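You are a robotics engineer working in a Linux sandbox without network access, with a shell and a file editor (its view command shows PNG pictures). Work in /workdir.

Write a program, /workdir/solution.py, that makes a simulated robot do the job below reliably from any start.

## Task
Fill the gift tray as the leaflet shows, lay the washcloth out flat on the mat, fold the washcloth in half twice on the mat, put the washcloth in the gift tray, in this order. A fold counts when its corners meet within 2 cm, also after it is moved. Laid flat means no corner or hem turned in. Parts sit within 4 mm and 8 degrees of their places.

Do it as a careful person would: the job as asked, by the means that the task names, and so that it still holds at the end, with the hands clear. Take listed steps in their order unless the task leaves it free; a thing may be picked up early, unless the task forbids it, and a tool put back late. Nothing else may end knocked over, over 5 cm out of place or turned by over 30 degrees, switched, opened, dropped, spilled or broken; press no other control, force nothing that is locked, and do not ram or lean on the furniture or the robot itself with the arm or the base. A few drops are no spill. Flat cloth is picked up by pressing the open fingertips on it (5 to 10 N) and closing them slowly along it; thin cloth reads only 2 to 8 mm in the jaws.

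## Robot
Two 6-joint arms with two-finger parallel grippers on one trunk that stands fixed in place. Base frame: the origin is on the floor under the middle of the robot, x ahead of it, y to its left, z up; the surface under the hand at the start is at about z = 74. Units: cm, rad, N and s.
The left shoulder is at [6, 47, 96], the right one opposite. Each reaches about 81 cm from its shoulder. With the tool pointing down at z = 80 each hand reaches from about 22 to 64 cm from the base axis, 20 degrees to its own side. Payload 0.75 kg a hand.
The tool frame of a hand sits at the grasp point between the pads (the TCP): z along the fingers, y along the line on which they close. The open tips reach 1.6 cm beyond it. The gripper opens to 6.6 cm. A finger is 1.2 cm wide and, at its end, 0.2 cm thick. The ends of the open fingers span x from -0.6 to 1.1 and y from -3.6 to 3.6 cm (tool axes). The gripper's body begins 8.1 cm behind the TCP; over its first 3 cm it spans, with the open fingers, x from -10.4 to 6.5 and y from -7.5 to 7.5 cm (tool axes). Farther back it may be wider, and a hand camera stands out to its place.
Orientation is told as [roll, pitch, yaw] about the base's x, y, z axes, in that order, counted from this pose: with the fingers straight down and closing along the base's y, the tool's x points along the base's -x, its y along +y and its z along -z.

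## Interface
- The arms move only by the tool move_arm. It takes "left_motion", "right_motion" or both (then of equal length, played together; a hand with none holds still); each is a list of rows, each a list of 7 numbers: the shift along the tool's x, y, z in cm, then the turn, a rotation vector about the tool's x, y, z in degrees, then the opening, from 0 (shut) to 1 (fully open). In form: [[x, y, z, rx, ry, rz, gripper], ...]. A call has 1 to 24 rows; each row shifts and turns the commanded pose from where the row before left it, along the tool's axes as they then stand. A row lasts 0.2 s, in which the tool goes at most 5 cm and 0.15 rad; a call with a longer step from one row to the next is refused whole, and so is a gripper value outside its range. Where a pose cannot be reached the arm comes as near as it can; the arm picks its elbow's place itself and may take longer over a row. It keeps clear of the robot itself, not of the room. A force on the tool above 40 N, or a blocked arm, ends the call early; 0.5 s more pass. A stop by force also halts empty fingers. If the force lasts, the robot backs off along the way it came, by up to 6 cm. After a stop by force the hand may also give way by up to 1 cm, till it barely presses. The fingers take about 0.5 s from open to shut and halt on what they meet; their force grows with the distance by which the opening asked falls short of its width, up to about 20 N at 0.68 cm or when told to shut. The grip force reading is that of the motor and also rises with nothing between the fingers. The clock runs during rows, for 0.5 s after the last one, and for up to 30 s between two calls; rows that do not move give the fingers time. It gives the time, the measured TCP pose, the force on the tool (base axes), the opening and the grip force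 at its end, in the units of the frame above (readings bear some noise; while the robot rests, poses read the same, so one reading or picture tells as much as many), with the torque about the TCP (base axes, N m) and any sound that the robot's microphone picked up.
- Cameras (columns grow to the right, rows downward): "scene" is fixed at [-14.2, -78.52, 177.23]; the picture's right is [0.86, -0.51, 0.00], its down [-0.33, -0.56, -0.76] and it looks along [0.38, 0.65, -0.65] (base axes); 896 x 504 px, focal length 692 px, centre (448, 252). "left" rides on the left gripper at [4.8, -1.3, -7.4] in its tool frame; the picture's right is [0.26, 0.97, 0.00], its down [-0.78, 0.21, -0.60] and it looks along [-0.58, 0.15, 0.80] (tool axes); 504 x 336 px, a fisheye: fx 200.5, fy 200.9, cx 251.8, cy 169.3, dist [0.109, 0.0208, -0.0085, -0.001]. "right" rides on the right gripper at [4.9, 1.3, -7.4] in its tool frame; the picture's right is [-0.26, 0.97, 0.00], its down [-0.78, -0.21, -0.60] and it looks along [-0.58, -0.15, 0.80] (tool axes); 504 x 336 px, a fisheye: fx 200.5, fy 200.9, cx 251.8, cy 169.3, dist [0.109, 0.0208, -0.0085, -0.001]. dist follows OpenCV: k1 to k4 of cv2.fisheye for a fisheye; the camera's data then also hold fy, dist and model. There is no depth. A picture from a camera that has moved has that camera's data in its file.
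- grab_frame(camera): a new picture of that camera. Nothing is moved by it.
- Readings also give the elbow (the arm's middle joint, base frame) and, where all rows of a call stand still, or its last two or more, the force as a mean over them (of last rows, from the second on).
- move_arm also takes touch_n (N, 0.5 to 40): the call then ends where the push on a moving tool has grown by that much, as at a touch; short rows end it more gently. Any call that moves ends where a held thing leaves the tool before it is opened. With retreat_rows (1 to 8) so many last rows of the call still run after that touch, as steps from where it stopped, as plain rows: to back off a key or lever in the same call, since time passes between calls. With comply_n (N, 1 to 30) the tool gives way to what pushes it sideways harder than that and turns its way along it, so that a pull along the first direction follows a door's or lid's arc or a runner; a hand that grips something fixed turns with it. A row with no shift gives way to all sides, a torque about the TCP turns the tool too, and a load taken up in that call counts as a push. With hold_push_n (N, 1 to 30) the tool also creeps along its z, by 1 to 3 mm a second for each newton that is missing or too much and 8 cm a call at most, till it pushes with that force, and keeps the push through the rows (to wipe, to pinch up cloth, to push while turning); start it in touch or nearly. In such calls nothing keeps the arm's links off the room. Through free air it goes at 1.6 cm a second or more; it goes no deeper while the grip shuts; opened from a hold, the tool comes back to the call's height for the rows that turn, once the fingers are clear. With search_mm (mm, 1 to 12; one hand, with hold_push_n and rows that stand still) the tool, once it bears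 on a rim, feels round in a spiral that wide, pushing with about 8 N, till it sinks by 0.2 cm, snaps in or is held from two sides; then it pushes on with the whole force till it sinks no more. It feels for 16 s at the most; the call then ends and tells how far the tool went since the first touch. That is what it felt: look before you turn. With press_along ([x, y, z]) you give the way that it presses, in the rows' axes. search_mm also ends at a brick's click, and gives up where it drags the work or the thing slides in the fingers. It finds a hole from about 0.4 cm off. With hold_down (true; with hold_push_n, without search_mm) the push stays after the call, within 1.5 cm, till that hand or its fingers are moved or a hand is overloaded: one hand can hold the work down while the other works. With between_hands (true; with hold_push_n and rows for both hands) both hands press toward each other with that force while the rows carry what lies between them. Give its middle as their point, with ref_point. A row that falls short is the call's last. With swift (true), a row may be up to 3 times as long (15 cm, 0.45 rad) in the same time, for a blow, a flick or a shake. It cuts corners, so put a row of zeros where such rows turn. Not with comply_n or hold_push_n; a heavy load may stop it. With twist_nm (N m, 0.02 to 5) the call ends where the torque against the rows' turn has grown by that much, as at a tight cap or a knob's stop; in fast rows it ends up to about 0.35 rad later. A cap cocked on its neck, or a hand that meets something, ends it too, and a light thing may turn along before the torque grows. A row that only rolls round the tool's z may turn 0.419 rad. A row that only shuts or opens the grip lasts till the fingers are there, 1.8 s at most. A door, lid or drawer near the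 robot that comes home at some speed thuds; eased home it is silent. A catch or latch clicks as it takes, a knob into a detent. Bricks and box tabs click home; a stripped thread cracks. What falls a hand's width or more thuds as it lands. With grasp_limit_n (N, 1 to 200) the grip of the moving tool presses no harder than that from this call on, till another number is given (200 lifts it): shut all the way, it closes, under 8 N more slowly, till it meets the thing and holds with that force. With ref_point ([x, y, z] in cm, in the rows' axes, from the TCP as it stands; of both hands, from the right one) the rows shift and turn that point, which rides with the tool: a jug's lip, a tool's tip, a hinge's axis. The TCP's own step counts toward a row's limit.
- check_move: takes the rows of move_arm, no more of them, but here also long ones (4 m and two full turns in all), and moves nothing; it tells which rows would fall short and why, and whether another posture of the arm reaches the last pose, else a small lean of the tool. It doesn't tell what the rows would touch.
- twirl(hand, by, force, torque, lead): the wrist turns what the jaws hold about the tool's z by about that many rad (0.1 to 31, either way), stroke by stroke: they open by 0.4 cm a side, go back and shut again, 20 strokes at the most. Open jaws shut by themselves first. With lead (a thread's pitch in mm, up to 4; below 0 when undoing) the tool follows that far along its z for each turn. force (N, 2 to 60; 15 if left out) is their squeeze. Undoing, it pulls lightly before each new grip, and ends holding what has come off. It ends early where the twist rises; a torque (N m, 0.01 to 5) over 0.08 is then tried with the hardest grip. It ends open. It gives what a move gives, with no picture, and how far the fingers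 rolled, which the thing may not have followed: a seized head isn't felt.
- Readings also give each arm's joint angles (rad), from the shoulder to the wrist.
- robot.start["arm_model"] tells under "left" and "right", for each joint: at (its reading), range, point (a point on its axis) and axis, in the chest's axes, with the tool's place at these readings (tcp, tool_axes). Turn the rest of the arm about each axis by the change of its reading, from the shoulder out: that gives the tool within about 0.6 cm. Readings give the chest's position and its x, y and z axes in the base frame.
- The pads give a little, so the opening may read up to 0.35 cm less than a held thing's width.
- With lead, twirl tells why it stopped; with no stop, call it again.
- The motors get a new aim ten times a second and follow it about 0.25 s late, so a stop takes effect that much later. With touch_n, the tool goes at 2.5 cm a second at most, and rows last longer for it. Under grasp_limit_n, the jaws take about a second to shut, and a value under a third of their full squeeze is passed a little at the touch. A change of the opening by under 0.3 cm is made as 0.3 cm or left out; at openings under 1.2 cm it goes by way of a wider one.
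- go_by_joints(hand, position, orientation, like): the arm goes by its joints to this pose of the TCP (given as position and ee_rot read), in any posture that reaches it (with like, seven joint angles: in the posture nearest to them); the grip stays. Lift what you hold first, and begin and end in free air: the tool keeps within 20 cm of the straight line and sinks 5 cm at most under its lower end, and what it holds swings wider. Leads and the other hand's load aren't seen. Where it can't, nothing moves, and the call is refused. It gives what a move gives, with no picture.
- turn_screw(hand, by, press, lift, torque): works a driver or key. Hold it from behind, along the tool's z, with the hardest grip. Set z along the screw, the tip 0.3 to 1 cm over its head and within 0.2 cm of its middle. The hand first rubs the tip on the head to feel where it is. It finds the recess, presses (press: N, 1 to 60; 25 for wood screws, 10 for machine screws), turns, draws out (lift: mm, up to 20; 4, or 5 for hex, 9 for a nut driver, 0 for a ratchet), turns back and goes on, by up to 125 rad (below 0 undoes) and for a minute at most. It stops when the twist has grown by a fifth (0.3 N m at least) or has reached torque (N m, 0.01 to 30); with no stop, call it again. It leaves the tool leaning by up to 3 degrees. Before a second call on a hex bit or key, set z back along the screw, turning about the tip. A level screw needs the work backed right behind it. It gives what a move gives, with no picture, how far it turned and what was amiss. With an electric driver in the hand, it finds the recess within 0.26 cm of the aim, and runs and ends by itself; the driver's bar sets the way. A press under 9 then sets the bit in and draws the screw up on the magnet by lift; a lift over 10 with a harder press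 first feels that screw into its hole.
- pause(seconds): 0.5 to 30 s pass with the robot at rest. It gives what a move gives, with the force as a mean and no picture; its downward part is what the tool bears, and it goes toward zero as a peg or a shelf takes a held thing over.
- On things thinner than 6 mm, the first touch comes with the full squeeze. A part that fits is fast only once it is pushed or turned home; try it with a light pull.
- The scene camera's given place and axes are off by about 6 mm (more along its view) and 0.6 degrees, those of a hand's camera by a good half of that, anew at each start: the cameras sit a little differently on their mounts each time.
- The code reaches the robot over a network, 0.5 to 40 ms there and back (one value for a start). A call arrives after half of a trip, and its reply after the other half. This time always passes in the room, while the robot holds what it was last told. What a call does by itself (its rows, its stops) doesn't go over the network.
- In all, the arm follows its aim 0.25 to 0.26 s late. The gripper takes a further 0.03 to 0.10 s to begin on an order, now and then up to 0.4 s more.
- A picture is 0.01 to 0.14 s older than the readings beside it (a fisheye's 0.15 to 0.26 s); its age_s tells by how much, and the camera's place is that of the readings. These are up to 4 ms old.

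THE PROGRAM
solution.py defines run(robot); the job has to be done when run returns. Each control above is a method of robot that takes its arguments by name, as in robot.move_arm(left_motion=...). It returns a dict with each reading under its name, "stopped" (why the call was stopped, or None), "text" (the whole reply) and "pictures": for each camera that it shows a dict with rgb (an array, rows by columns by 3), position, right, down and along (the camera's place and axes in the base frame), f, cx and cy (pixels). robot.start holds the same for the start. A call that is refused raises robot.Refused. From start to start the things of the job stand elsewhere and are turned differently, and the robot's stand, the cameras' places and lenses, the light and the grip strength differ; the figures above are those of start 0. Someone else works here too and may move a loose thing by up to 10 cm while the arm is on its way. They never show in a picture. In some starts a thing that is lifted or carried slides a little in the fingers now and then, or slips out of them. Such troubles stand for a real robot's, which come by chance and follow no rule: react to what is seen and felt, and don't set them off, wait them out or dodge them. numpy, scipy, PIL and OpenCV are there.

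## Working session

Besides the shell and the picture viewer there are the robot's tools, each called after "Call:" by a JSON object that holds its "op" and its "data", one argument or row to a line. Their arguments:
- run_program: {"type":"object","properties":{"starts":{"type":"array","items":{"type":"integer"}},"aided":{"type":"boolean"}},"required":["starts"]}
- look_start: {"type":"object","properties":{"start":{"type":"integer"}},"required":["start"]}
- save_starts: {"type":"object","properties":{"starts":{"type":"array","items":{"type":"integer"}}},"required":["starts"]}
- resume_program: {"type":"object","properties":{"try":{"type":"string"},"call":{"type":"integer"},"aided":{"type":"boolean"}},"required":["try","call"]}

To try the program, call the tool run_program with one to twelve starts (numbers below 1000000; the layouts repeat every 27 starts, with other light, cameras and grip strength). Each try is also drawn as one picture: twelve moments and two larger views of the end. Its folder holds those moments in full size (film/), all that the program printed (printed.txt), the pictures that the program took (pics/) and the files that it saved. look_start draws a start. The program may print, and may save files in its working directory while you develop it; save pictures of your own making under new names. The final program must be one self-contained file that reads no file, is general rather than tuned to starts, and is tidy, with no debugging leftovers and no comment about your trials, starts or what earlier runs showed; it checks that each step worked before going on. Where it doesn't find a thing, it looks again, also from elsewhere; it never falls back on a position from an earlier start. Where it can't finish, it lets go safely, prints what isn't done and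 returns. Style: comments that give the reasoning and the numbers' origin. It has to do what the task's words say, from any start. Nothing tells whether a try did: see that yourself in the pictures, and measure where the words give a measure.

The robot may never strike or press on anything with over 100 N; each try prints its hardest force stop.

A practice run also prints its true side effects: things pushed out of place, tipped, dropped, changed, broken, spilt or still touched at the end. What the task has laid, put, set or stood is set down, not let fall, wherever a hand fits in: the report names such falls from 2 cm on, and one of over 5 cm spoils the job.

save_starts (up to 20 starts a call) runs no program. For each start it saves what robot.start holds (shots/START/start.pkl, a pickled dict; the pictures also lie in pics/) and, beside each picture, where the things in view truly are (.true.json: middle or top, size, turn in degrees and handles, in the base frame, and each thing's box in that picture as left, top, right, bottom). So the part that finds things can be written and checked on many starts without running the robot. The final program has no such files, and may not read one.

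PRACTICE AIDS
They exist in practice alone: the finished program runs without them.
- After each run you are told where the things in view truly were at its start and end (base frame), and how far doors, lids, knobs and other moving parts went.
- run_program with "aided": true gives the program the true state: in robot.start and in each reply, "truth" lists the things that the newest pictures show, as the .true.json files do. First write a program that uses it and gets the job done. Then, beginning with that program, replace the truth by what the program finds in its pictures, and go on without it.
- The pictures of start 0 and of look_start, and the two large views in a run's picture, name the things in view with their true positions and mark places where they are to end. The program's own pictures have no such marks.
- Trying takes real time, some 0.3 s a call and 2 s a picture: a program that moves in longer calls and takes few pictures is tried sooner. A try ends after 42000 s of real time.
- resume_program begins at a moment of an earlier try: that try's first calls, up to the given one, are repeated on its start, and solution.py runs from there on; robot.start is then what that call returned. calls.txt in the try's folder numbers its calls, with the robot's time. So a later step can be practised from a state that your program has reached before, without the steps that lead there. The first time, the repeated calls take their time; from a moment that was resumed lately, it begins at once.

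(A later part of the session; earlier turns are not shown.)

```bash
cd /workdir; cat src/f_tray.py src/c_shapes.py
```

```text
# ---------------------------------------------------------------------------
# Filling the tray
# ---------------------------------------------------------------------------

GIFTS = (SOAP, CANDLE, BOTTLE, BALM)
CLOTH_PLACE = np.array([0.0, -3.3, TRAY_FLOOR])   # the middle of the tray's free part


def seat_of(shape):
    return BAY if shape is INSERT else pose((*POCKETS[shape], INSERT_TOP - POCKET_DEPTH))


class Packer(Bench):
    """Steps 1 to 5 of the leaflet."""

    def take_stock(self, views):
        """Finds all the rigid things, and the room that the cloth takes."""
        views = self.survey() + views
        low, high = self.area()
        tray, rest, card = (self.things[shape] for shape in (TRAY, REST, CARD))
        for shape in (TRAY, INSERT) + GIFTS:
            if not self.spot(self.things[shape], views, (low, high)):
                # From afar a bright picture may wash a gift out against the tray's floor.
                self.find(self.things[shape], apply(tray.pose, [(0, -5, 0), (0, 5, 0)]) if shape in GIFTS else ())
        # The tray looks the same from both ends, but the gifts leave the insert's bay free.
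        if np.mean([apply(inv(tray.pose), self.things[shape].middle)[1] for shape in GIFTS]) > 0:
            places = {shape: self.things[shape].pose for shape in GIFTS}
            tray.settle(tray.pose @ upright(0, 0, 0, 180), None)
            for shape, place in places.items():
                self.things[shape].settle(place, self.things[shape].carrier)
        for shape in GIFTS:
            self.face(self.things[shape], yaw_of(tray.pose))
        # The rest is of the tray's wood, so it is sought beside the tray.
        if not self.spot(rest, views, ((low[0], tray.points[:, 1].max() + 2), high)):
            self.find(rest)
        # The card stands 0.8 cm above the rest's foot, with its print (its -y) to the front.
        self.face(rest, -90)
        card.settle(rest.pose @ pose((0, 0, 0.8)), rest)
        self.cloth_points = cloth_hull(views, (low, high), self.known())

    @staticmethod
    def face(thing, yaw):
        """Of the turns of a standing thing that look alike, takes the nearest to a yaw."""
        if thing.pose[2, 2] > 0.9:
            change = yaw - yaw_of(thing.pose)
            turn = change - (wrap(change, thing.shape.period) if thing.shape.period else 0)
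            thing.settle(thing.pose @ upright(0, 0, 0, turn), thing.carrier)

    def tray_shift(self):
        """The least shift that takes the tray off the mat and brings all that is to be
        done in it within easy reach, but no nearer to the leaflet behind the mat."""
        tray, arm = self.things[TRAY].pose, self.right
        outline = apply(tray, TRAY.edges(None)[::3, :3])
        work = apply(tray, [(-8.3, 10.2, 0), (8.3, 10.2, 0), (-5, -8, 0), (5, -8, 0)])

        def depth_behind_mat(points):
            return points[np.abs(points[:, 1] - self.mat[1, 3]) < 36, 0].max(initial=0)

        def cost(shift):
            reach = norm((work + shift - arm.shoulder)[:, :2])
            faults = [MAT_HALF + 1 - np.abs(apply(inv(self.mat), outline + shift)[:, :2]).max(1).min(),
                      28 - reach.min(), reach.max() - 55, 27 - (work + shift)[:, 0].min(),
                      depth_behind_mat(outline + shift) - max(56, depth_behind_mat(outline)),
                      self.area()[0][1] - (outline + shift)[:, 1].min()]
            return norm(shift) + 10 * np.maximum(faults, 0).sum()

        return min(level_grid((-14, -24), (12, 8), 1.0, 0.0).reshape(-1, 3), key=cost)

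    def clear_mat(self):
        """Draws the tray aside by its wall, if it is in the way or out of reach."""
        tray, arm = self.things[TRAY], self.right
        shift = self.tray_shift()
        say("tray shift", shift)
        if norm(shift) < 1.5:
            return
        shift = shift + unit(shift)   # the arm trails, and the tray may turn a little
        points, way = self.obstacles(tray), tray.pose[:3, :3].T @ unit(shift)
        choices = []
        for *point, dx, dy, _ in polyline(rectangle(0, 0, 20.6, 27.0, TRAY_RIM - 1.2), 0.5):
            beside_stop = abs(point[1] - 6.9) < 2
            if beside_stop or min(10.3 - abs(point[0]), 13.5 - abs(point[1]), key=lambda gap: gap < 0.1) < 2:
                continue
            for flip in (90, 270):
                grip = Grip(np.array(point), bearing((dx, dy)) + flip, 0.6, 2.6)
                M = tray.pose @ grip.tool
                # Drawn along a line through its middle, the tray does not turn.
                cost = abs(np.cross(point, way)[2]) + 3 * (point @ way < 0) + abs(wrap(yaw_of(M) - 180)) / 200
                choices.append((cost, len(choices), grip, M))
        for _, _, grip, M in sorted(choices):
            if arm.can(M, backed(M, 4), shifted(M, shift)) and not self.clashes(M, hand_solids(grip.opening, 0.3), points):
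                break
        else:
            raise Trouble("the tray cannot be drawn off the mat")
        self.drag(arm, tray, grip, shift)
        self.find(tray)
        if norm(self.tray_shift()) > 2.5:
            raise Lost("the tray is not yet clear of the mat")

    def drag(self, arm, thing, grip, shift, limit=200):
        """Draws a thing, with what it stands in, over the table."""
        target = self.close_on(arm, thing, grip, limit)
        self.move(arm, shifted(target, shift), speed=6, free=False)
        base = thing.carrier or thing
        base.settle(shifted(base.pose, (arm.tool - target)[:3, 3] * (1, 1, 0)), None)
        self.let_go(arm, thing, thing.carrier)

    def shove(self, thing, goal):
        """Pushes a block on its long side with both fingers. They lean so that the
        hand stays on the side away from the robot's plate, where it has room."""
        arm = self.left
        way = thing.pose[:3, 1] * np.sign(thing.pose[:3, 1] @ (goal - thing.pose)[:3, 3])
        outward = way * np.sign(way[0])

        def behind(place, gap):
            point = place[:3, 3] - way * (thing.shape.size[1] / 2 + 1.0 + gap) + UP * (thing.shape.size[2] - 0.9)
            return arm.hand(point, bearing(outward), 30, bearing(-outward), TIPS)

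        self.travel(arm, raised(behind(thing.pose, 0), 5), min(FULL_OPEN, 0.6 * thing.shape.size[0]))
        if not self.refit(thing, self.look(arm)):
            raise Lost(f"the {thing.name} is no longer where it was")
        end = shifted(thing.pose, (goal - thing.pose)[:3, 3] @ way * way)
        start = behind(thing.pose, 0.6)
        self.move(arm, raised(start, 1.5), speed=8)
        # Close to the plate the fingers may land on the block's edge, where they grip as well.
        self.move(arm, start, speed=1.2, free=False, touch_n=9)
        self.move(arm, raised(behind(end, -0.4), arm.tool[2, 3] - start[2, 3]), speed=5, free=False)
        self.move(arm, raised(behind(end, 0.5), 5), speed=10)
        thing.settle(end, None)
        self.find(thing)

    def free_at(self, thing, place, margin):
        """Whether a thing would stand there with so much room round it."""
        points = np.vstack([self.obstacles(thing, *self.riders(thing)), self.cloth_points])
        own = apply(place, thing.shape.points[::7])
        return cdist(own[:, :2], points[:, :2]).min() > margin

    def meeting_place(self, arm, thing, stance, next_grip):
        """A free place between the arms where one of them can set a thing down in a
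        stance, so that both this grip and the next are easy; None if there is none."""
        def stretch(spot):
            return max(norm(spot - side.shoulder[:2]) for side in self.arms) + 8 / (spot[0] - 26)

        found = []
        for x, y in sorted(itertools.product(range(30, 47, 4), range(-16, 9, 4)), key=stretch):
            for turn in (0, 30, -30, 60, -60, 90, -90, 120, -120, 150, -150, 180):
                place = upright(x, y, self.floor((x, y, 0)), yaw_of(thing.pose) + turn) @ stance
                first = self.free_at(thing, place, 3.5) and self.best_grip(arm, thing, thing.pose, place)
                second = first and next_grip(place)
                if second:
                    found.append((first.cost + second.cost + abs(turn) / 300, len(found), place))
                    if found[-1][0] < 0.8:
                        return place
            if len(found) > 5:
                break
        return min(found)[2] if found else None

    def carry(self, arm, thing, goal):
        if thing.carrier is not arm:
            self.take(arm, thing, goal)
        self.set_down(arm, thing, goal)

    def within_reach(self, thing, place, outward):
        """Moves a place away from the robot till the left hand could grip a thing
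        there from above, and a little more, since a pushed thing falls short."""
        grip = Grip(UP * GRIPS[thing.shape][0][0], 90, 0, 0).tool
        for step in np.arange(0, 12, 0.5):
            M = shifted(place, outward * (step - 0.8))
            if any(self.left.can(M @ upright(0, 0, 0, turn) @ grip) for turn in (0, 180)):
                break
        return shifted(place, outward * step)

    def off_plate(self, thing):
        """Gets the insert or the rest out from beside the plate, where no hand can close on it."""
        outward = thing.pose[:3, 1] * np.sign(thing.pose[0, 1])
        place = self.within_reach(thing, shifted(thing.pose, outward * 1.5), outward)
        if thing.shape is REST:
            # There is no room for the fingers behind it, but its card can be held, gently, by the edges.
            card = self.things[CARD]
            grip = self.best_grip(self.left, card, card.pose, place @ card.offset)
            if grip is None:
                raise Trouble("the card rest cannot be reached")
            self.drag(self.left, card, grip, (place - thing.pose)[:3, 3], 8)
            return
        grip = self.best_grip(self.left, thing, place)
        if not (self.free_at(thing, place, 0.8) and grip and grip.cost < 2.5):
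            self.persist(self.things[REST], lambda: self.bring(CARD))
        if not self.best_grip(self.left, thing, thing.pose):
            self.shove(thing, place)

    def bring(self, shape):
        """Passes a part on till the right hand can take it straight to its seat.
        The card cannot stand alone, so it comes in its rest."""
        thing, goal = self.things[shape], self.things[TRAY].pose @ BAY
        goal = goal if shape is INSERT else goal @ seat_of(shape)
        load = thing.carrier if thing.carrier is self.things[REST] else thing

        def last_grip(place):
            return self.best_grip(self.right, thing, place @ inv(load.pose) @ thing.pose, goal)

        grip = thing.carrier is self.right or last_grip(load.pose)
        if grip is True or grip and grip.cost < 6:
            return
        if load.shape is REST and self.rest_home is None:
            self.rest_home = load.pose
        if load.shape in (INSERT, REST) and load.carrier is None and not any(
                self.best_grip(arm, load, load.pose) for arm in self.arms):
            self.off_plate(load)
        for arm in [load.carrier] if load.carrier in self.arms else self.arms:
            place = self.best_grip(arm, load, load.pose) and self.meeting_place(arm, load, np.eye(4), last_grip)
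            if place is not None:
                return self.carry(arm, load, place)
        raise Lost(f"the {thing.name} cannot be brought within reach")

    def seated(self, shape, views):
        """Whether pictures show a part level, down in its seat and within 3 mm of its middle.
        The insert may have drawn the tray along; there is no other place within 1.2 cm
        where it could lie on the tray's floor."""
        thing, host = self.things[shape], self.things[TRAY if shape is INSERT else INSERT]
        seat = host.pose @ seat_of(shape)
        M, share, _ = max((fit_shape(shape, seat, views, self.known(thing), reach, (0.5, 0.5, 0.3, 0.03, 0.03, 0.1))
                           for reach in (5.0, 12.0)), key=lambda fit: fit[1])
        miss = to_six(inv(seat) @ M)
        say("seated", shape.name, miss * [1, 1, 1, 57, 57, 57], round(share, 2))
        return (share > LEAST_SHARE.get(shape, 0.4) and norm(miss[:2]) < (1.2 if shape is INSERT else 0.3)
                and abs(miss[2]) < 0.45 and norm(miss[3:]) < np.radians(6))

    def pack(self, shape):
        """Takes a part with the right hand and puts it into its seat."""
        arm, thing, tray = self.right, self.things[shape], self.things[TRAY]
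        host = tray if shape is INSERT else self.things[INSERT]
        self.bring(shape)
        if thing.carrier is not arm:
            if shape is INSERT:
                self.find(tray)   # once it is held, the insert hides most of the tray
            self.origin = thing.pose
            self.take(arm, thing, host.pose @ seat_of(shape))
        depth, tries = (TRAY_RIM - TRAY_FLOOR, 2) if shape is INSERT else (POCKET_DEPTH, 8 if shape is CARD else 4)
        if not self.fit_in(arm, thing, host, seat_of(shape), depth, tries):
            if shape is not CARD:   # the card cannot stand by itself
                self.set_down(arm, thing, self.origin)
            raise Lost(f"the {thing.name} would not go into the {host.name}")
        views = [self.look(arm)]
        for again in (False, True):
            if again:
                views = self.views_of(arm, thing.middle, 22)
            if host is not tray and views:
                self.refit(host, views[0])
            thing.seated = bool(views) and self.seated(shape, views)
            if thing.seated:
                self.refit(self.things[INSERT], views[0])
                return
        raise Lost(f"the {thing.name} is not in its seat")

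    def return_rest(self):
        """Puts the rest back where it stood; the last bit toward the plate it is pushed."""
        rest, home = self.things[REST], self.rest_home
        if home is not None and norm((rest.pose - home)[:2, 3]) > 6.5:
            outward = home[:3, 1] * np.sign(home[0, 1])
            self.carry(self.left, rest, self.within_reach(rest, home, outward))
        if home is not None and norm((rest.pose - home)[:2, 3]) > 2.5:
            self.shove(rest, home)

    def fill_tray(self):
        things = self.things
        self.rest_home = self.origin = None
        self.persist(things[TRAY], self.clear_mat)
        for shape in (INSERT, CARD) + GIFTS:
            self.persist(things[shape], lambda: self.pack(shape))
        self.persist(things[REST], self.return_rest)


# ---------------------------------------------------------------------------
# The things' shapes, measured in close pictures. Each has its origin in the
# middle of its foot, x along its length.
# ---------------------------------------------------------------------------

def ring(x, y, radius, z, count=32):
    """Points of a circle, each with its tangent."""
    angles = np.arange(count) * 2 * np.pi / count
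    cos, sin, zero = np.cos(angles), np.sin(angles), np.zeros(count)
    return np.c_[x + radius * cos, y + radius * sin, zero + z, -sin, cos, zero]


def lattice(low, high, spacing=0.6):
    axes = [np.linspace(a, b, int((b - a) / spacing) + 2) for a, b in zip(low, high)]
    return np.stack(np.meshgrid(*axes), -1).reshape(-1, 3)


def box_solid(low, high):
    return np.r_[np.c_[np.eye(3), high], np.c_[-np.eye(3), -np.array(low)]]


class Block:
    """A box-shaped part: its solid, points that fill it, its corners and edges."""

    def __init__(self, colour, length, width, height, x=0.0, y=0.0):
        foot, top = (rectangle(x, y, length, width, z) for z in (0.0, height))
        self.colour, self.corners = colour, np.r_[foot, top]
        self.solid, self.points = box_solid(foot[0], top[2]), lattice(foot[0], top[2])
        self.lines = np.vstack([polyline(foot), polyline(top)] + [polyline(pair, closed=False) for pair in zip(foot, top)])

    def edges(self, eye):
        return self.lines


class Drum:
    """A round part; the edges of its sides depend on where it is seen from."""

    def __init__(self, colour, diameter, low, high):
        self.colour, self.radius, self.ends = colour, diameter / 2, (low, high)
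        self.rims = np.vstack([ring(0, 0, self.radius, z) for z in self.ends])
        self.corners = self.rims[:, :3]
        sides = np.c_[ring(0, 0, 1, 0, 16)[:, :3], np.full(16, 0.98 * self.radius)]
        self.solid = np.r_[sides, [[0, 0, 1, high], [0, 0, -1, -low]]]
        self.points = np.vstack([ring(0, 0, radius, z, 16)[:, :3] for z in np.linspace(low, high, 8)
                                 for radius in (self.radius, self.radius / 2)])

    def edges(self, eye):
        half = np.degrees(np.arccos(min(1.0, self.radius / (norm(eye[:2]) + 1e-9))))
        feet = [self.radius * heading(bearing(eye) + turn) for turn in (half, -half)]
        return np.vstack([self.rims] + [polyline([foot + UP * z for z in self.ends], 0.2, False) for foot in feet])


class Shape:
    """`parts` are convex; `lines` are edges beyond (or, with own_edges off, in place
    of) theirs. `period` is the turn after which it looks the same, 0 if round."""

    def __init__(self, name, parts, period, lines=(), own_edges=True, topples=False):
        self.name, self.parts, self.period = name, parts, period
        self.lines, self.own_edges = list(lines), own_edges
        self.points = np.vstack([part.points for part in parts])
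        self.low, self.high = self.points.min(0), self.points.max(0)
        self.size, self.middle = self.high - self.low, (self.low + self.high) / 2
        # The ways in which it can rest, each with its middle over the origin.
        turns = [(0, 0, 0)] + [(0, 90, 0)] * topples + [(90, 0, 0)] * (topples and period > 0)
        self.stances = []
        for turn in turns:
            R = rot(np.radians(turn))
            self.stances.append(pose(UP * (np.abs(R) @ self.size)[2] / 2 - R @ self.middle, R))

    def edges(self, eye):
        return np.vstack([part.edges(eye) for part in self.parts if self.own_edges] + self.lines)


TRAY_FLOOR, TRAY_RIM, INSERT_TOP, POCKET_DEPTH = 0.5, 2.4, 3.0, 1.6
TRAY = Shape("tray", [Block("any wood", 21.2, 27.6, TRAY_FLOOR)]
             + [Block("any wood", 0.6, 27.6, TRAY_RIM, x=x) for x in (-10.3, 10.3)]
             + [Block("any wood", 21.2, 0.6, TRAY_RIM, y=y) for y in (-13.5, 13.5)]
             + [Block("any wood", 0.6, 0.6, TRAY_RIM, x, 6.9) for x in (-9.7, 9.7)], 180, own_edges=False,
             lines=[polyline(rectangle(0, 0, *size), 0.4)
                    for size in ((21.2, 27.6, 0), (21.2, 27.6, TRAY_RIM), (20.0, 26.4, TRAY_RIM))])
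CANDLE = Shape("candle", [Drum("purple", 4.2, 0, 5.0)], 0, topples=True)
BOTTLE = Shape("bottle", [Drum("pink", 3.2, 0, 5.5), Drum(None, 2.4, 6.0, 7.2)], 0, topples=True)
BALM = Shape("lip balm", [Drum("blue", 1.6, 0, 4.6), Drum("white", 1.7, 4.6, 6.4)], 0, topples=True)
SOAP = Shape("soap", [Block("yellow", 6.0, 2.2, 4.8)], 180, topples=True)
CARD = Shape("card", [Block("white", 6.0, 0.25, 7.0)], 180)
REST = Shape("card rest", [Block("wood", 7.4, 3.2, 2.6)], 180)
# Where the leaflet puts the parts: the insert behind the tray's two stops with
# its slot toward the end wall, and the gifts in the pockets of the insert.
BAY = pose((0, 10.2, TRAY_FLOOR))
POCKETS = {CARD: (-1.07, 1.65), SOAP: (-1.07, -1.0), CANDLE: (-7.16, 0.0), BOTTLE: (4.58, 0.0), BALM: (8.25, 0.0)}
INSERT = Shape("insert", [Block("walnut", 19.8, 5.8, INSERT_TOP)], 360, lines=[
    polyline(rectangle(*POCKETS[CARD], 6.15, 0.35, INSERT_TOP)),
    polyline(rectangle(*POCKETS[SOAP], 6.15, 2.35, INSERT_TOP)),
    *(ring(*POCKETS[shape], radius, INSERT_TOP) for shape, radius in ((CANDLE, 2.175), (BOTTLE, 1.68), (BALM, 0.93)))])
```

```bash
cd /workdir; cat src/b_view.py src/d_things.py src/g_cloth.py
```

```text
# ---------------------------------------------------------------------------
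# Pictures
# ---------------------------------------------------------------------------

def finger_solids(width, margin=0.0):
    """Convex hulls of both fingers in the tool frame, as half spaces
    (normal, offset): a taper and the knuckle, fitted to their outlines."""
    solids = []
    for side in (1, -1):
        gap = width / 2
        taper = [[0, -side, 0, -gap], [0, 0, 1, TIP], [1, 0, 0.11, 1.4], [-1, 0, 0.13, 0.65],
                 [0, side, 0.38, gap + 0.86], [0, 0, -1, 7]]
        knuckle = [[0, -side, 0, -gap - 0.5], [0, side, 0, gap + 3.9], [0, 0, 1, -3.0],
                   [1, 0, -0.28, 2.97], [-1, 0, 0, 2.2], [0, 0, -1, 9]]
        solids += [np.array(solid, float) + [0, 0, 0, margin] for solid in (taper, knuckle)]
    return solids


def entry(origin, directions, solid):
    """How far rays go till they enter a convex solid (inf where they miss it)."""
    rate = directions @ solid[:, :3].T
    t = (solid[:, 3] - solid[:, :3] @ origin) / np.where(np.abs(rate) < 1e-9, 1e-9, rate)
    near, far = np.where(rate < 0, t, 0).max(-1), np.where(rate >= 0, t, np.inf).min(-1)
    return np.where(near < far, near, np.inf)


def sample(image, pixels):
    """Bilinear values at an array of (column, row); zero outside the image."""
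    flat = np.float32(pixels).reshape(-1, 2)
    padded = np.pad(flat, ((0, -len(flat) % 1024 + 1024), (0, 0))).reshape(-1, 1024, 2)
    values = cv2.remap(np.float32(image), padded, None, cv2.INTER_LINEAR)
    return values.reshape(-1, *image.shape[2:])[:len(flat)].reshape(pixels.shape[:-1] + image.shape[2:])


def disc(radius):
    return cv2.getStructuringElement(cv2.MORPH_ELLIPSE, (2 * radius + 1,) * 2)


class View:
    """One picture of a hand's fisheye camera and where it was taken from."""

    def __init__(self, picture, camera, arm):
        self.rgb = np.float32(picture["rgb"])
        self.focal = np.array([picture["f"], picture["fy"]])
        self.centre = np.array([picture["cx"], picture["cy"]])
        self.bend = np.r_[picture["dist"][::-1], 1.0]
        self.camera, self.arm, self.q, self.tool = camera, arm, arm.q.copy(), arm.tool
        rows, columns = self.rgb.shape[:2]
        self.pixels = np.stack(np.meshgrid(np.arange(columns), np.arange(rows)), -1)
        # Usable pixels: inside the lens circle, above the gripper's rail (which
        # crosses the lowest 45 rows) and clear of the fingers.
        coarse = self.pixels[::2, ::2]
        mount = arm.mount()
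        directions = self.own_rays(coarse) @ mount[:3, :3].T
        fingers = np.any([np.isfinite(entry(mount[:3, 3], directions, solid))
                          for solid in finger_solids(arm.width, 0.08)], axis=0)
        self.fingers = cv2.resize(np.uint8(fingers), (columns, rows), interpolation=cv2.INTER_NEAREST) > 0
        self.lens = (norm(self.pixels - self.centre) < 245) & (self.pixels[..., 1] < rows - 45)
        self.clear = self.lens & ~self.fingers

    @property
    def eye(self):
        return self.camera[:3, 3]

    def own_rays(self, pixels):
        flat = (np.asarray(pixels, float) - self.centre) / self.focal
        bent = angle = np.maximum(norm(flat), 1e-9)
        for _ in range(10):
            angle = bent / np.polyval(self.bend, np.minimum(angle, 1.4) ** 2)
        return np.concatenate([flat * (np.sin(angle) / bent)[..., None], np.cos(angle)[..., None]], -1)

    def rays(self, pixels):
        return self.own_rays(pixels) @ self.camera[:3, :3].T

    def project(self, points):
        local = apply(inv(self.camera), points)
        off_axis = np.maximum(norm(local[..., :2]), 1e-9)
        angle = np.arctan2(off_axis, local[..., 2])
        bent = angle * np.polyval(self.bend, np.minimum(angle, 1.4) ** 2)
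        return self.centre + self.focal * local[..., :2] * (bent / off_axis)[..., None]

    def on_level(self, pixels, z):
        """Where the pixels' rays meet the height z (far off if they never do)."""
        rays = self.rays(pixels)
        return self.eye + rays * ((z - self.eye[2]) / np.minimum(rays[..., 2], -1e-3))[..., None]

    def at(self, image, points):
        return sample(image, self.project(points))

    def find_table_colour(self):
        """The table is the commonest bright hue within the arms' reach."""
        floor = self.on_level(self.pixels, TABLE)
        near = self.clear & (np.abs(floor[..., 0] - 42) < 22) & (np.abs(floor[..., 1]) < 60)
        colours = cv2.blur(self.rgb, (5, 5))[near] + 1
        colours = colours[colours[:, 1] > 1.04 * colours[:, 0]]
        greenness = colours[:, 1] ** 2 / (colours[:, 0] * colours[:, 2])
        return np.median(colours[greenness > np.percentile(greenness, 90) ** 0.7], axis=0)

    def balance(self, table_colour):
        """Takes out the camera's cast by the table's colour. In logs of red/green and
        blue/green, grey then lies at (0.18, 0.12) and each colour on a ray from it."""
        self.smooth = cv2.GaussianBlur(self.rgb, (0, 0), 0.8)
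        logs = np.log((self.smooth + 2) / (table_colour + 2))
        red, blue = logs[..., 0] - logs[..., 1] - 0.18, logs[..., 2] - logs[..., 1] - 0.12
        # In a bright picture red is the first to clip; it may then be up to 30 % higher.
        clipped = (self.smooth[..., 0] > 250) & (self.smooth[..., 2] < 225)
        red = red + np.log([1.0, 1.15, 1.3], dtype=np.float32)[:, None, None] * clipped
        self.hue, self.chroma, self.light = np.degrees(np.arctan2(blue, red)), np.hypot(red, blue), logs[..., 1]
        self.masks = {}

    def mask(self, colour):
        if colour not in self.masks:
            hue, spread, weakest, strongest, darkest, lightest = COLOURS[colour]
            fits = (np.abs(wrap(self.hue - hue)) <= spread) & (self.chroma >= weakest) & (self.chroma < strongest)
            self.masks[colour] = fits.any(0) & (self.light > darkest) & (self.light < lightest) & self.clear
        return self.masks[colour]

    def moved_to(self, tool):
        """This picture's frame at another pose of the hand, to foresee what it would show."""
        view = copy.copy(self)
        view.tool, view.camera = tool, tool @ self.arm.mount()
        return view


# Hue and its spread, then the ranges of chroma and of light (log, against the
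# table), measured on the things in bright and dim light.
COLOURS = {
    "table": (-146, 30, 0.11, 0.4, -0.75, 9),
    "mat": (140, 35, 0.05, 0.4, -9, -0.2),
    "cloth": (-18, 14, 0.24, 9, -1.5, 9),
    "walnut": (-43, 10, 0.26, 9, -1.9, 0),
    "wood": (-67, 15, 0.1, 0.5, -1.0, 9),
    "any wood": (-57, 25, 0.1, 9, -1.9, 9),   # the tray with the insert in it
    "yellow": (-86, 16, 0.36, 9, -0.8, 9),
    "purple": (58, 16, 0.18, 9, -1.2, 9),
    "pink": (15, 18, 0.13, 9, -0.8, 9),
    "blue": (160, 16, 0.25, 9, -0.9, 9),
    "white": (0, 180, 0, 0.1, -0.35, 9),
}


# ---------------------------------------------------------------------------
# Fitting shapes to the edges in pictures
# ---------------------------------------------------------------------------

def polyline(corners, spacing=0.25, closed=True):
    """Points along a polygon, each with its tangent, clear of the corners."""
    corners = np.array(corners, float)
    ends = np.roll(corners, -1, axis=0) if closed else corners[1:]
    parts = []
    for a, b in zip(corners, ends):
        count = max(2, int(norm(b - a) / spacing))
        shares = (np.arange(count) + 0.75) / (count + 0.5)
        parts.append(np.c_[a + shares[:, None] * (b - a), np.tile(unit(b - a), (count, 1))])
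    return np.vstack(parts)


def rectangle(x, y, length, width, z):
    """Corners, anticlockwise from above."""
    return np.array([[x + i * length / 2, y + j * width / 2, z] for i, j in ((-1, -1), (1, -1), (1, 1), (-1, 1))])


def find_edges(view, M, edges, image, reach, kind="step", least=3.0):
    """Looks across model edges for the image's own. Returns the model points
    that found one, with its pixel and normal.

    kind: "step" is any change of colour, "drop" a fall from an edge's left to
    its right, "ridge" a thin bright line.
    """
    pixels = view.project(apply(M, edges[:, :3]))
    along = unit(view.project(apply(M, edges[:, :3] + 0.02 * edges[:, 3:6])) - pixels)
    across = np.c_[-along[:, 1], along[:, 0]]
    offsets = np.arange(-np.ceil(reach) - 2, np.ceil(reach) + 2.1, 0.5)
    grid = pixels[:, None] + across[:, None] * offsets[:, None]
    profile = sum(sample(image, grid + k * along[:, None]) for k in (-1, 0, 1)) / 3
    clear = sample(view.clear, grid) > 0.99
    clear = clear[:, :-8] & clear[:, 4:-4] & clear[:, 8:]
    if kind == "ridge":
        score = profile[:, 4:-4] - np.maximum(profile[:, :-8], profile[:, 8:])
    else:
        score = profile[:, 2:-6] - profile[:, 6:-2]
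        score = norm(score) if kind == "step" else score
    offsets = offsets[4:-4]
    peaks = (score[:, 1:-1] >= score[:, :-2]) & (score[:, 1:-1] > score[:, 2:]) & clear[:, 1:-1]
    # A near edge counts for more than a far one of the same strength.
    ranking = np.where(peaks, score[:, 1:-1] * np.exp(-(offsets[1:-1] / reach) ** 2), 0)
    best, rows = ranking.argmax(1) + 1, np.arange(len(edges))
    a, b, c = (score[rows, best + k] for k in (-1, 0, 1))
    found = (ranking.max(1, initial=0) > 0) & (b > least)
    offset = offsets[best] + 0.25 * (a - c) / np.minimum(a - 2 * b + c, -1e-6)
    return edges[found, :3], (pixels + across * offset[:, None])[found], across[found]


def fit_edges(sightings, M, prior, spread, scale):
    """Robust Gauss-Newton fit of the pose M to (view, offset, points, pixels,
    normals) sightings, held to a prior pose by the spreads of its six
    coordinates. Returns the pose, the misses in pixels and the information."""
    def misses(pose_):
        return np.concatenate([((view.project(apply(offset @ pose_, points)) - pixels) * normals).sum(1)
                               for view, offset, points, pixels, normals in sightings])

    stiffness = np.diag(1 / np.square(spread))
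    for _ in range(4):
        miss = misses(M)
        J = np.array([(misses(M @ from_six(step)) - miss) / 1e-4 for step in np.eye(6) * 1e-4]).T
        # Neighbouring points share their errors, so each counts as good to 1 px at best.
        weights = 1 / (1 + (miss / scale) ** 2) ** 2 / max(1.0, scale) ** 2
        information = (J.T * weights) @ J + stiffness
        M = M @ from_six(-np.linalg.solve(information, (J.T * weights) @ miss + stiffness @ to_six(inv(prior) @ M)))
    return M, misses(M), information


# ---------------------------------------------------------------------------
# The mat as a calibration target
# ---------------------------------------------------------------------------

MAT_HALF, MAT_TOP, MAT_PITCH = 19.0, TABLE + 0.2, 3.8   # 38 cm square, ruled in 9 x 9 cells
MAT_OUTLINE = polyline(rectangle(0, 0, 2 * MAT_HALF, 2 * MAT_HALF, 0), 0.5)
MAT_GRID = np.vstack([polyline(np.array([[k, -4.5, 0], [k, 4.5, 0]])[:, order] * MAT_PITCH, 0.5, False)
                      for k in np.arange(-4.5, 5) for order in ([0, 1, 2], [1, 0, 2])])


def mat_guesses(view):
    """Poses of the mat from its colour, best first. An uncalibrated camera may be
    turned by 6 degrees about any axis, so such turns are tried as well."""
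    votes = np.float32(view.mask("mat")) - view.mask("table")
    xs, ys = np.arange(-10.0, 100.0), np.arange(-70.0, 60.0)
    plane = np.stack([*np.meshgrid(xs, ys, indexing="ij"), np.full((len(xs), len(ys)), MAT_TOP)], -1)
    guesses = []
    for angles in itertools.product(np.radians([-5, 0, 5]), repeat=3):
        turn = pose(view.eye) @ pose(R=rot(angles)) @ pose(-view.eye)
        seen = view.at(votes, apply(turn, plane))
        inner, outer = (cv2.boxFilter(seen, -1, (n, n), normalize=False) for n in (38, 46))
        score = 2 * inner - outer
        i, j = np.unravel_index(score.argmax(), score.shape)
        guesses.append((score[i, j], turn @ pose((xs[i] - 0.5, ys[j] - 0.5, MAT_TOP))))
    return [M for _, M in sorted(guesses, key=lambda guess: -guess[0])]


def fit_mat(view, guess):
    """Pose of the mat by its outline and then its ruled lines; None if they don't fit."""
    mat, table = (cv2.GaussianBlur(np.float32(view.mask(kind)), (0, 0), 2) for kind in ("mat", "table"))
    border = (mat - table) * (cv2.dilate(mat, disc(4)) > 0.5) * (cv2.dilate(table, disc(4)) > 0.5)
    grey, spread, M = view.smooth.mean(2), np.r_[[3.0] * 3, [0.1] * 3], guess
    for reach in (16, 10, 6, 3):
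        found = find_edges(view, M, MAT_OUTLINE, np.clip(border, -0.7, 0.7), reach, "drop", 0.45)
        M = fit_edges([(view, np.eye(4), *found)], M, guess, spread, reach / 3)[0]
    for reach in (6, 4, 3, 2, 1.5):
        grid = MAT_GRID[view.at(cv2.dilate(mat, disc(2)), apply(M, MAT_GRID[:, :3])) > 0.5]
        if len(grid) < 200:
            return None
        found = find_edges(view, M, grid, grey, reach, "ridge", 1.5)
        M, miss, information = fit_edges([(view, np.eye(4), *found)], M, guess, spread, reach / 4)
    # Lines that don't fit agree by chance at a seventh of their points. They repeat,
    # so a fit that is one cell off shows only at the outline, half a cell each way.
    inside, outside = (apply(M, MAT_OUTLINE[:, :3] * share) for share in (0.88, 1.12))
    spills = (view.at(table, inside) > 0.7).sum() + (view.at(mat, outside) > 0.7).sum()
    if (np.abs(miss) < 0.4).sum() < max(150, 0.3 * len(grid)) or spills > 25:
        return None
    return M, information


# How far an arm's errors may be from zero (rad and cm): the joint offsets, the
# camera's mount and the arm's base, after the figures given for the robot.
ERROR_SPREAD = np.r_[0.03, 0.02, 0.03, 0.08, 0.04, 0.04, [0.25] * 3, [0.005] * 3, [0.25] * 3, [0.006] * 3]


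def adjust(arms, sightings, mat):
    """Fits both arms' errors and the mat's place to all sightings of the mat.
    Returns the place, and each sighting's miss in standard deviations."""
    def unpack(x):
        return upright(x[0], x[1], MAT_TOP, x[2]), dict(zip(arms, x[3:].reshape(2, -1) * ERROR_SPREAD))

    def misses(x):
        place, errors = unpack(x)
        parts = [weight @ to_six(inv(arm.true(q, errors[arm]) @ arm.mount(errors[arm]) @ seen) @ place)
                 for arm, q, seen, weight in sightings]
        return np.concatenate(parts + [x[3:], [x[2] / 5]])

    start = np.concatenate([mat[:2, 3], [yaw_of(mat)]] + [arm.errors / ERROR_SPREAD for arm in arms])
    fit = least_squares(misses, start, method="lm", xtol=1e-4, ftol=1e-4)
    mat, errors = unpack(fit.x)
    for arm in arms:
        arm.errors = errors[arm]
    return mat, norm(fit.fun[:6 * len(sightings)].reshape(-1, 6))


def sight_mat(view, mat):
    """A sighting of the mat for `adjust`, or None."""
    for guess in itertools.chain([] if mat is None else [mat], mat_guesses(view)[:6]):
        fit = fit_mat(view, guess)
        if fit is not None:
            # Half a millimetre and a twentieth of a degree are left unexplained by the model.
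            noise = np.linalg.inv(fit[1]) + np.diag(np.r_[[0.04] * 3, [0.001] * 3] ** 2)
            return view.arm, view.q, inv(view.camera) @ fit[0], np.linalg.cholesky(np.linalg.inv(noise)).T
    return None


def calibrate(body):
    """Looks at the mat from varied postures; returns its pose and the pictures."""
    # (x, distance to the side, z, yaw toward the middle, tilt, lean sideways):
    # between them they move every joint. The hands stay 30 cm apart. The last
    # three serve only where glare or things on the mat spoilt earlier pictures.
    postures = [(30, 22, 106, 15, 15, 0), (27, 16, 92, 40, 5, 20), (42, 16, 91, 110, 30, -15),
                (44, 30, 100, 130, 0, 0), (34, 32, 102, 70, 10, -15), (30, 26, 104, 20, 20, 10),
                (38, 17, 98, 60, 20, 0), (28, 18, 98, -10, 10, -10), (44, 18, 100, 150, 15, 10)]
    sightings, views, mat = [], [], None
    for x, aside, z, yaw, tilt, lean in postures:
        middle = 0.0 if mat is None else np.clip(mat[1, 3], -12, 12)
        paths = {}
        for arm in body.arms:
            M = arm.reaching((x, middle + arm.side * aside, z), -arm.side * yaw, tilt)
            roll = rot(np.radians(arm.side * lean) * heading(arm.azimuth(M[:3, 3])))
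            paths[arm] = [pose(M[:3, 3], roll @ M[:3, :3])]
        body.move_both(paths)
        for arm in body.arms:
            views.append(body.look(arm))
            sighting = sight_mat(views[-1], mat)
            if sighting is not None:
                sightings.append(sighting)
                mat, misses = adjust(body.arms, sightings, views[-1].camera @ sighting[2] if mat is None else mat)
                if misses.max() > 8:
                    del sightings[misses.argmax()]
                    mat, _ = adjust(body.arms, sightings, mat)
        fewest = min(sum(sighting[0] is arm for sighting in sightings) for arm in body.arms)
        if fewest >= 6:
            break
    if fewest < 3:
        raise Trouble("the mat was not seen well enough to calibrate the arms")
    for view in views:
        view.tool = view.arm.true(view.q)
        view.camera = view.tool @ view.arm.mount()
    return mat, views


# ---------------------------------------------------------------------------
# Finding things: their colours give a rough pose, their edges the exact one
# ---------------------------------------------------------------------------

class Thing:
    """A shape and its pose, which rides with its carrier: a thing, a hand or None."""

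    def __init__(self, shape):
        self.shape, self.name = shape, shape.name
        self.carrier = self.offset = self.held_width = None
        self.seated = False

    def settle(self, M, carrier):
        self.carrier, self.offset = carrier, M if carrier is None else inv(carrier.pose) @ M

    def rides_on(self, carrier):
        return self.carrier is carrier or (isinstance(self.carrier, Thing) and self.carrier.rides_on(carrier))

    @property
    def pose(self):
        return self.offset if self.carrier is None else self.carrier.pose @ self.offset

    @property
    def middle(self):
        return apply(self.pose, self.shape.middle)

    @property
    def points(self):
        return apply(self.pose, self.shape.points)


def lean_of(M):
    """Degrees between a pose's z and the vertical."""
    return np.degrees(np.arccos(min(1.0, abs(M[2, 2]))))


def level_grid(low, high, step, z):
    xs, ys = (np.arange(a, b + step / 2, step) for a, b in zip(low, high))
    return np.stack([*np.meshgrid(xs, ys, indexing="ij"), np.full((len(xs), len(ys)), z)], -1)


def votes(view, colour):
    """For a colour 1, for the bare ground -1, and less against for what may hide it."""
    ground = view.mask("table") | view.mask("mat")
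    return np.select([view.mask(colour), ground, view.clear], [1.0, -1.0, -0.4], 0.0)


def candidates(shape, views, area):
    """The likeliest places in an area: spots of the thing's colour and size."""
    part = shape.parts[0]
    grid = level_grid(*area, 0.5, TABLE + part.points[:, 2].mean())
    seen = sum(view.at(view.clear, grid) for view in views)
    plan = sum(view.at(view.mask(part.colour), grid) for view in views) / (seen + 0.5)
    sigma = np.sqrt(shape.size[0] * shape.size[1]) / 3 / 0.5
    blurred = [cv2.GaussianBlur(plan, (0, 0), k * sigma, borderType=cv2.BORDER_CONSTANT) for k in (1, 2.5)]
    score = blurred[0] - blurred[1]
    peaks = (score == cv2.dilate(score, disc(6))) & (score > max(0.01, 0.4 * score.max()))
    return grid[peaks][np.argsort(-score[peaks])[:3]]


def match(shape, stance, views, centre, radius, yaws, floor):
    """Slides the thing's silhouettes, with a border that counts against, over the
    views' votes. Returns the best agreement (1 at most) and its pose."""
    step = np.clip(shape.size.max() / 40, 0.15, 0.3)
    level = floor + apply(stance, shape.middle)[2]
    half = int((norm(shape.size[:2]) / 2 + shape.size[2] + 1) / step)
    slack = int(radius / step)
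    grid = level_grid(centre[:2] - (half + slack) * step, centre[:2] + (half + slack) * step, step, level)
    colours = {part.colour for part in shape.parts} - {None}
    plans = {(view, colour): view.at(votes(view, colour), grid) for view in views for colour in colours}
    best = (-np.inf, None)
    for yaw in yaws:
        M = upright(*centre[:2], floor, yaw) @ stance
        agreement = weight = 0.0
        for (view, colour), plan in plans.items():
            own, other = np.zeros((2, 2 * half + 1, 2 * half + 1), np.uint8)
            for part in shape.parts:
                rays = apply(M, part.corners) - view.eye
                cast = view.eye + rays * ((level - view.eye[2]) / np.minimum(rays[:, 2:], -1.0))
                cells = np.int32(16 * ((cast[:, :2] - centre[:2]) / step + half)[:, ::-1])
                cv2.fillConvexPoly(own if part.colour == colour else other, cv2.convexHull(cells), 1, shift=4)
            template = (2 * np.float32(own) - cv2.dilate(own, disc(4))) * (1 - other)
            agreement = agreement + cv2.matchTemplate(plan, template, cv2.TM_CCORR)
            weight = weight + cv2.matchTemplate(np.float32(plan != 0), np.abs(template), cv2.TM_CCORR)
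        # Half a silhouette is added, so that a glimpse cannot score high.
        score = agreement / (weight + 0.5 * np.abs(template).sum() + 1)
        cell = np.unravel_index(score.argmax(), score.shape)
        if score[cell] > best[0]:
            best = (score[cell], shifted(M, np.r_[(np.array(cell) - slack) * step, 0]))
    return best


def visible_edges(shape, M, view, others):
    """The edges that no part of the thing itself, or of another, hides from a view."""
    edges = shape.edges(apply(inv(M), view.eye))
    points = apply(M, edges[:, :3])
    shown = view.at(view.clear, points) > 0.5
    for other, place in [(shape, M)] + [(thing.shape, thing.pose) for thing in others]:
        eye = apply(inv(place), view.eye)
        rays = apply(inv(place), points) - eye
        for part in other.parts:
            # Its own parts are shrunk, or they would hide their edges; others grow by their error.
            margin = -0.03 if other is shape else 0.08
            shown &= entry(eye, rays, part.solid + [0, 0, 0, margin]) > 1
    return edges[shown]


# How far a pose may be from the guess (cm and rad): resting on a support, in level
# axes, and held in the jaws, in the tool's axes, where it can slide and swivel.
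RESTING = (1.0, 1.0, 0.2, 0.01, 0.01, 0.1)
HELD = (0.5, 0.1, 0.5, 0.015, 0.1, 0.02)


def fit_shape(shape, guess, views, others, reach=5.0, spread=RESTING, axes=None):
    """Fits a shape to the edges in views, from up to `reach` pixels away. Returns
    its pose, the share of its edge points that agree and their number."""
    frame = pose(apply(guess, shape.middle)) if axes is None else axes
    in_frame, change = inv(frame) @ guess, np.eye(4)
    for reach in np.geomspace(reach, 1.5, 4):
        M, sightings, total = frame @ change @ in_frame, [], 0
        for view in views:
            edges = visible_edges(shape, M, view, others)
            points, pixels, normals = find_edges(view, M, edges, view.smooth, reach, least=7.0)
            sightings.append((view, frame, apply(in_frame, points), pixels, normals))
            total += len(edges)
        change, miss, _ = fit_edges(sightings, change, np.eye(4), spread, reach / 3)
    agreeing = (np.abs(miss) < 0.8).sum()
    return frame @ change @ in_frame, agreeing / (total + 10), agreeing


def facing(view, point, within=60.0):
    return norm(point - view.eye) < within and view.at(view.lens, np.array([point]))[0] > 0.5


def nearest_views(views, point):
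    return sorted((view for view in views if facing(view, point)), key=lambda view: norm(view.eye - point))[:4]


def search(shape, views, others, area, floors=(TABLE + 0.25,), last=None):
    """The pose of a shape somewhere in an area (lowest and highest x, y), or None.
    Its last known pose, if it stood upright, is always among those tried."""
    hits, fits = [], []
    if last is not None and lean_of(last) < 10 and nearest_views(views, last[:3, 3]):
        level = upright(*last[:2, 3], min(floors, key=lambda floor: abs(floor - last[2, 3])), yaw_of(last))
        hits.append((1.0, level, np.eye(4), shape.period, nearest_views(views, last[:3, 3])))
    for centre in candidates(shape, views, area):
        near = nearest_views(views, centre)
        for stance, floor in itertools.product(shape.stances if near else [], floors):
            turns = 180 if shape.period else 360 * (abs(stance[2, 2]) < 0.9)
            agreement, M = match(shape, stance, near, centre, 2 + shape.size.max() / 4, range(0, max(turns, 1), 15), floor)
            hits.append((agreement, M @ inv(stance), stance, turns, near))
            if shape is TRAY:   # nearly square, so a quarter turn may score better by chance
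                hits.append((agreement, M @ upright(0, 0, 0, 90), stance, turns, near))
    for _, base, stance, turns, near in sorted(hits, key=lambda hit: -hit[0])[:5]:
        yaws = yaw_of(base) + (np.arange(-9, 10, 1.5) if turns else np.zeros(1))
        agreement, rough = match(shape, stance, near, base[:3, 3], 1.5, yaws, base[2, 3])
        # A silhouette may be the same after half a turn; inner edges tell which is right.
        for turn in range(0, max(shape.period, 1), 180) if agreement > 0.15 else []:
            M, share, _ = fit_shape(shape, rough @ upright(0, 0, 0, turn), near, others)
            fits.append((agreement + share, M))
    # True poses score 0.3 to 0.65 by colour and 0.6 to 0.95 by edges.
    score, M = max(fits, key=lambda fit: fit[0], default=(0, None))
    search.last = (score, 0)
    return M if score > 0.8 else None


def cloth_hull(views, area, things):
    """Points that all pictures show as cloth: the room that it may take."""
    layers = []
    for z in TABLE + np.array([0.5, 2.0, 3.5, 5.0]):
        grid = level_grid(*area, 1.0, z)
        seen, cloth = (sum(view.at(image(view), grid) for view in views) for image in
                       (lambda view: view.clear, lambda view: view.mask("cloth")))
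        layers.append(grid[(seen > 1.5) & (cloth > 0.7 * seen)])
    return np.vstack(layers)
```

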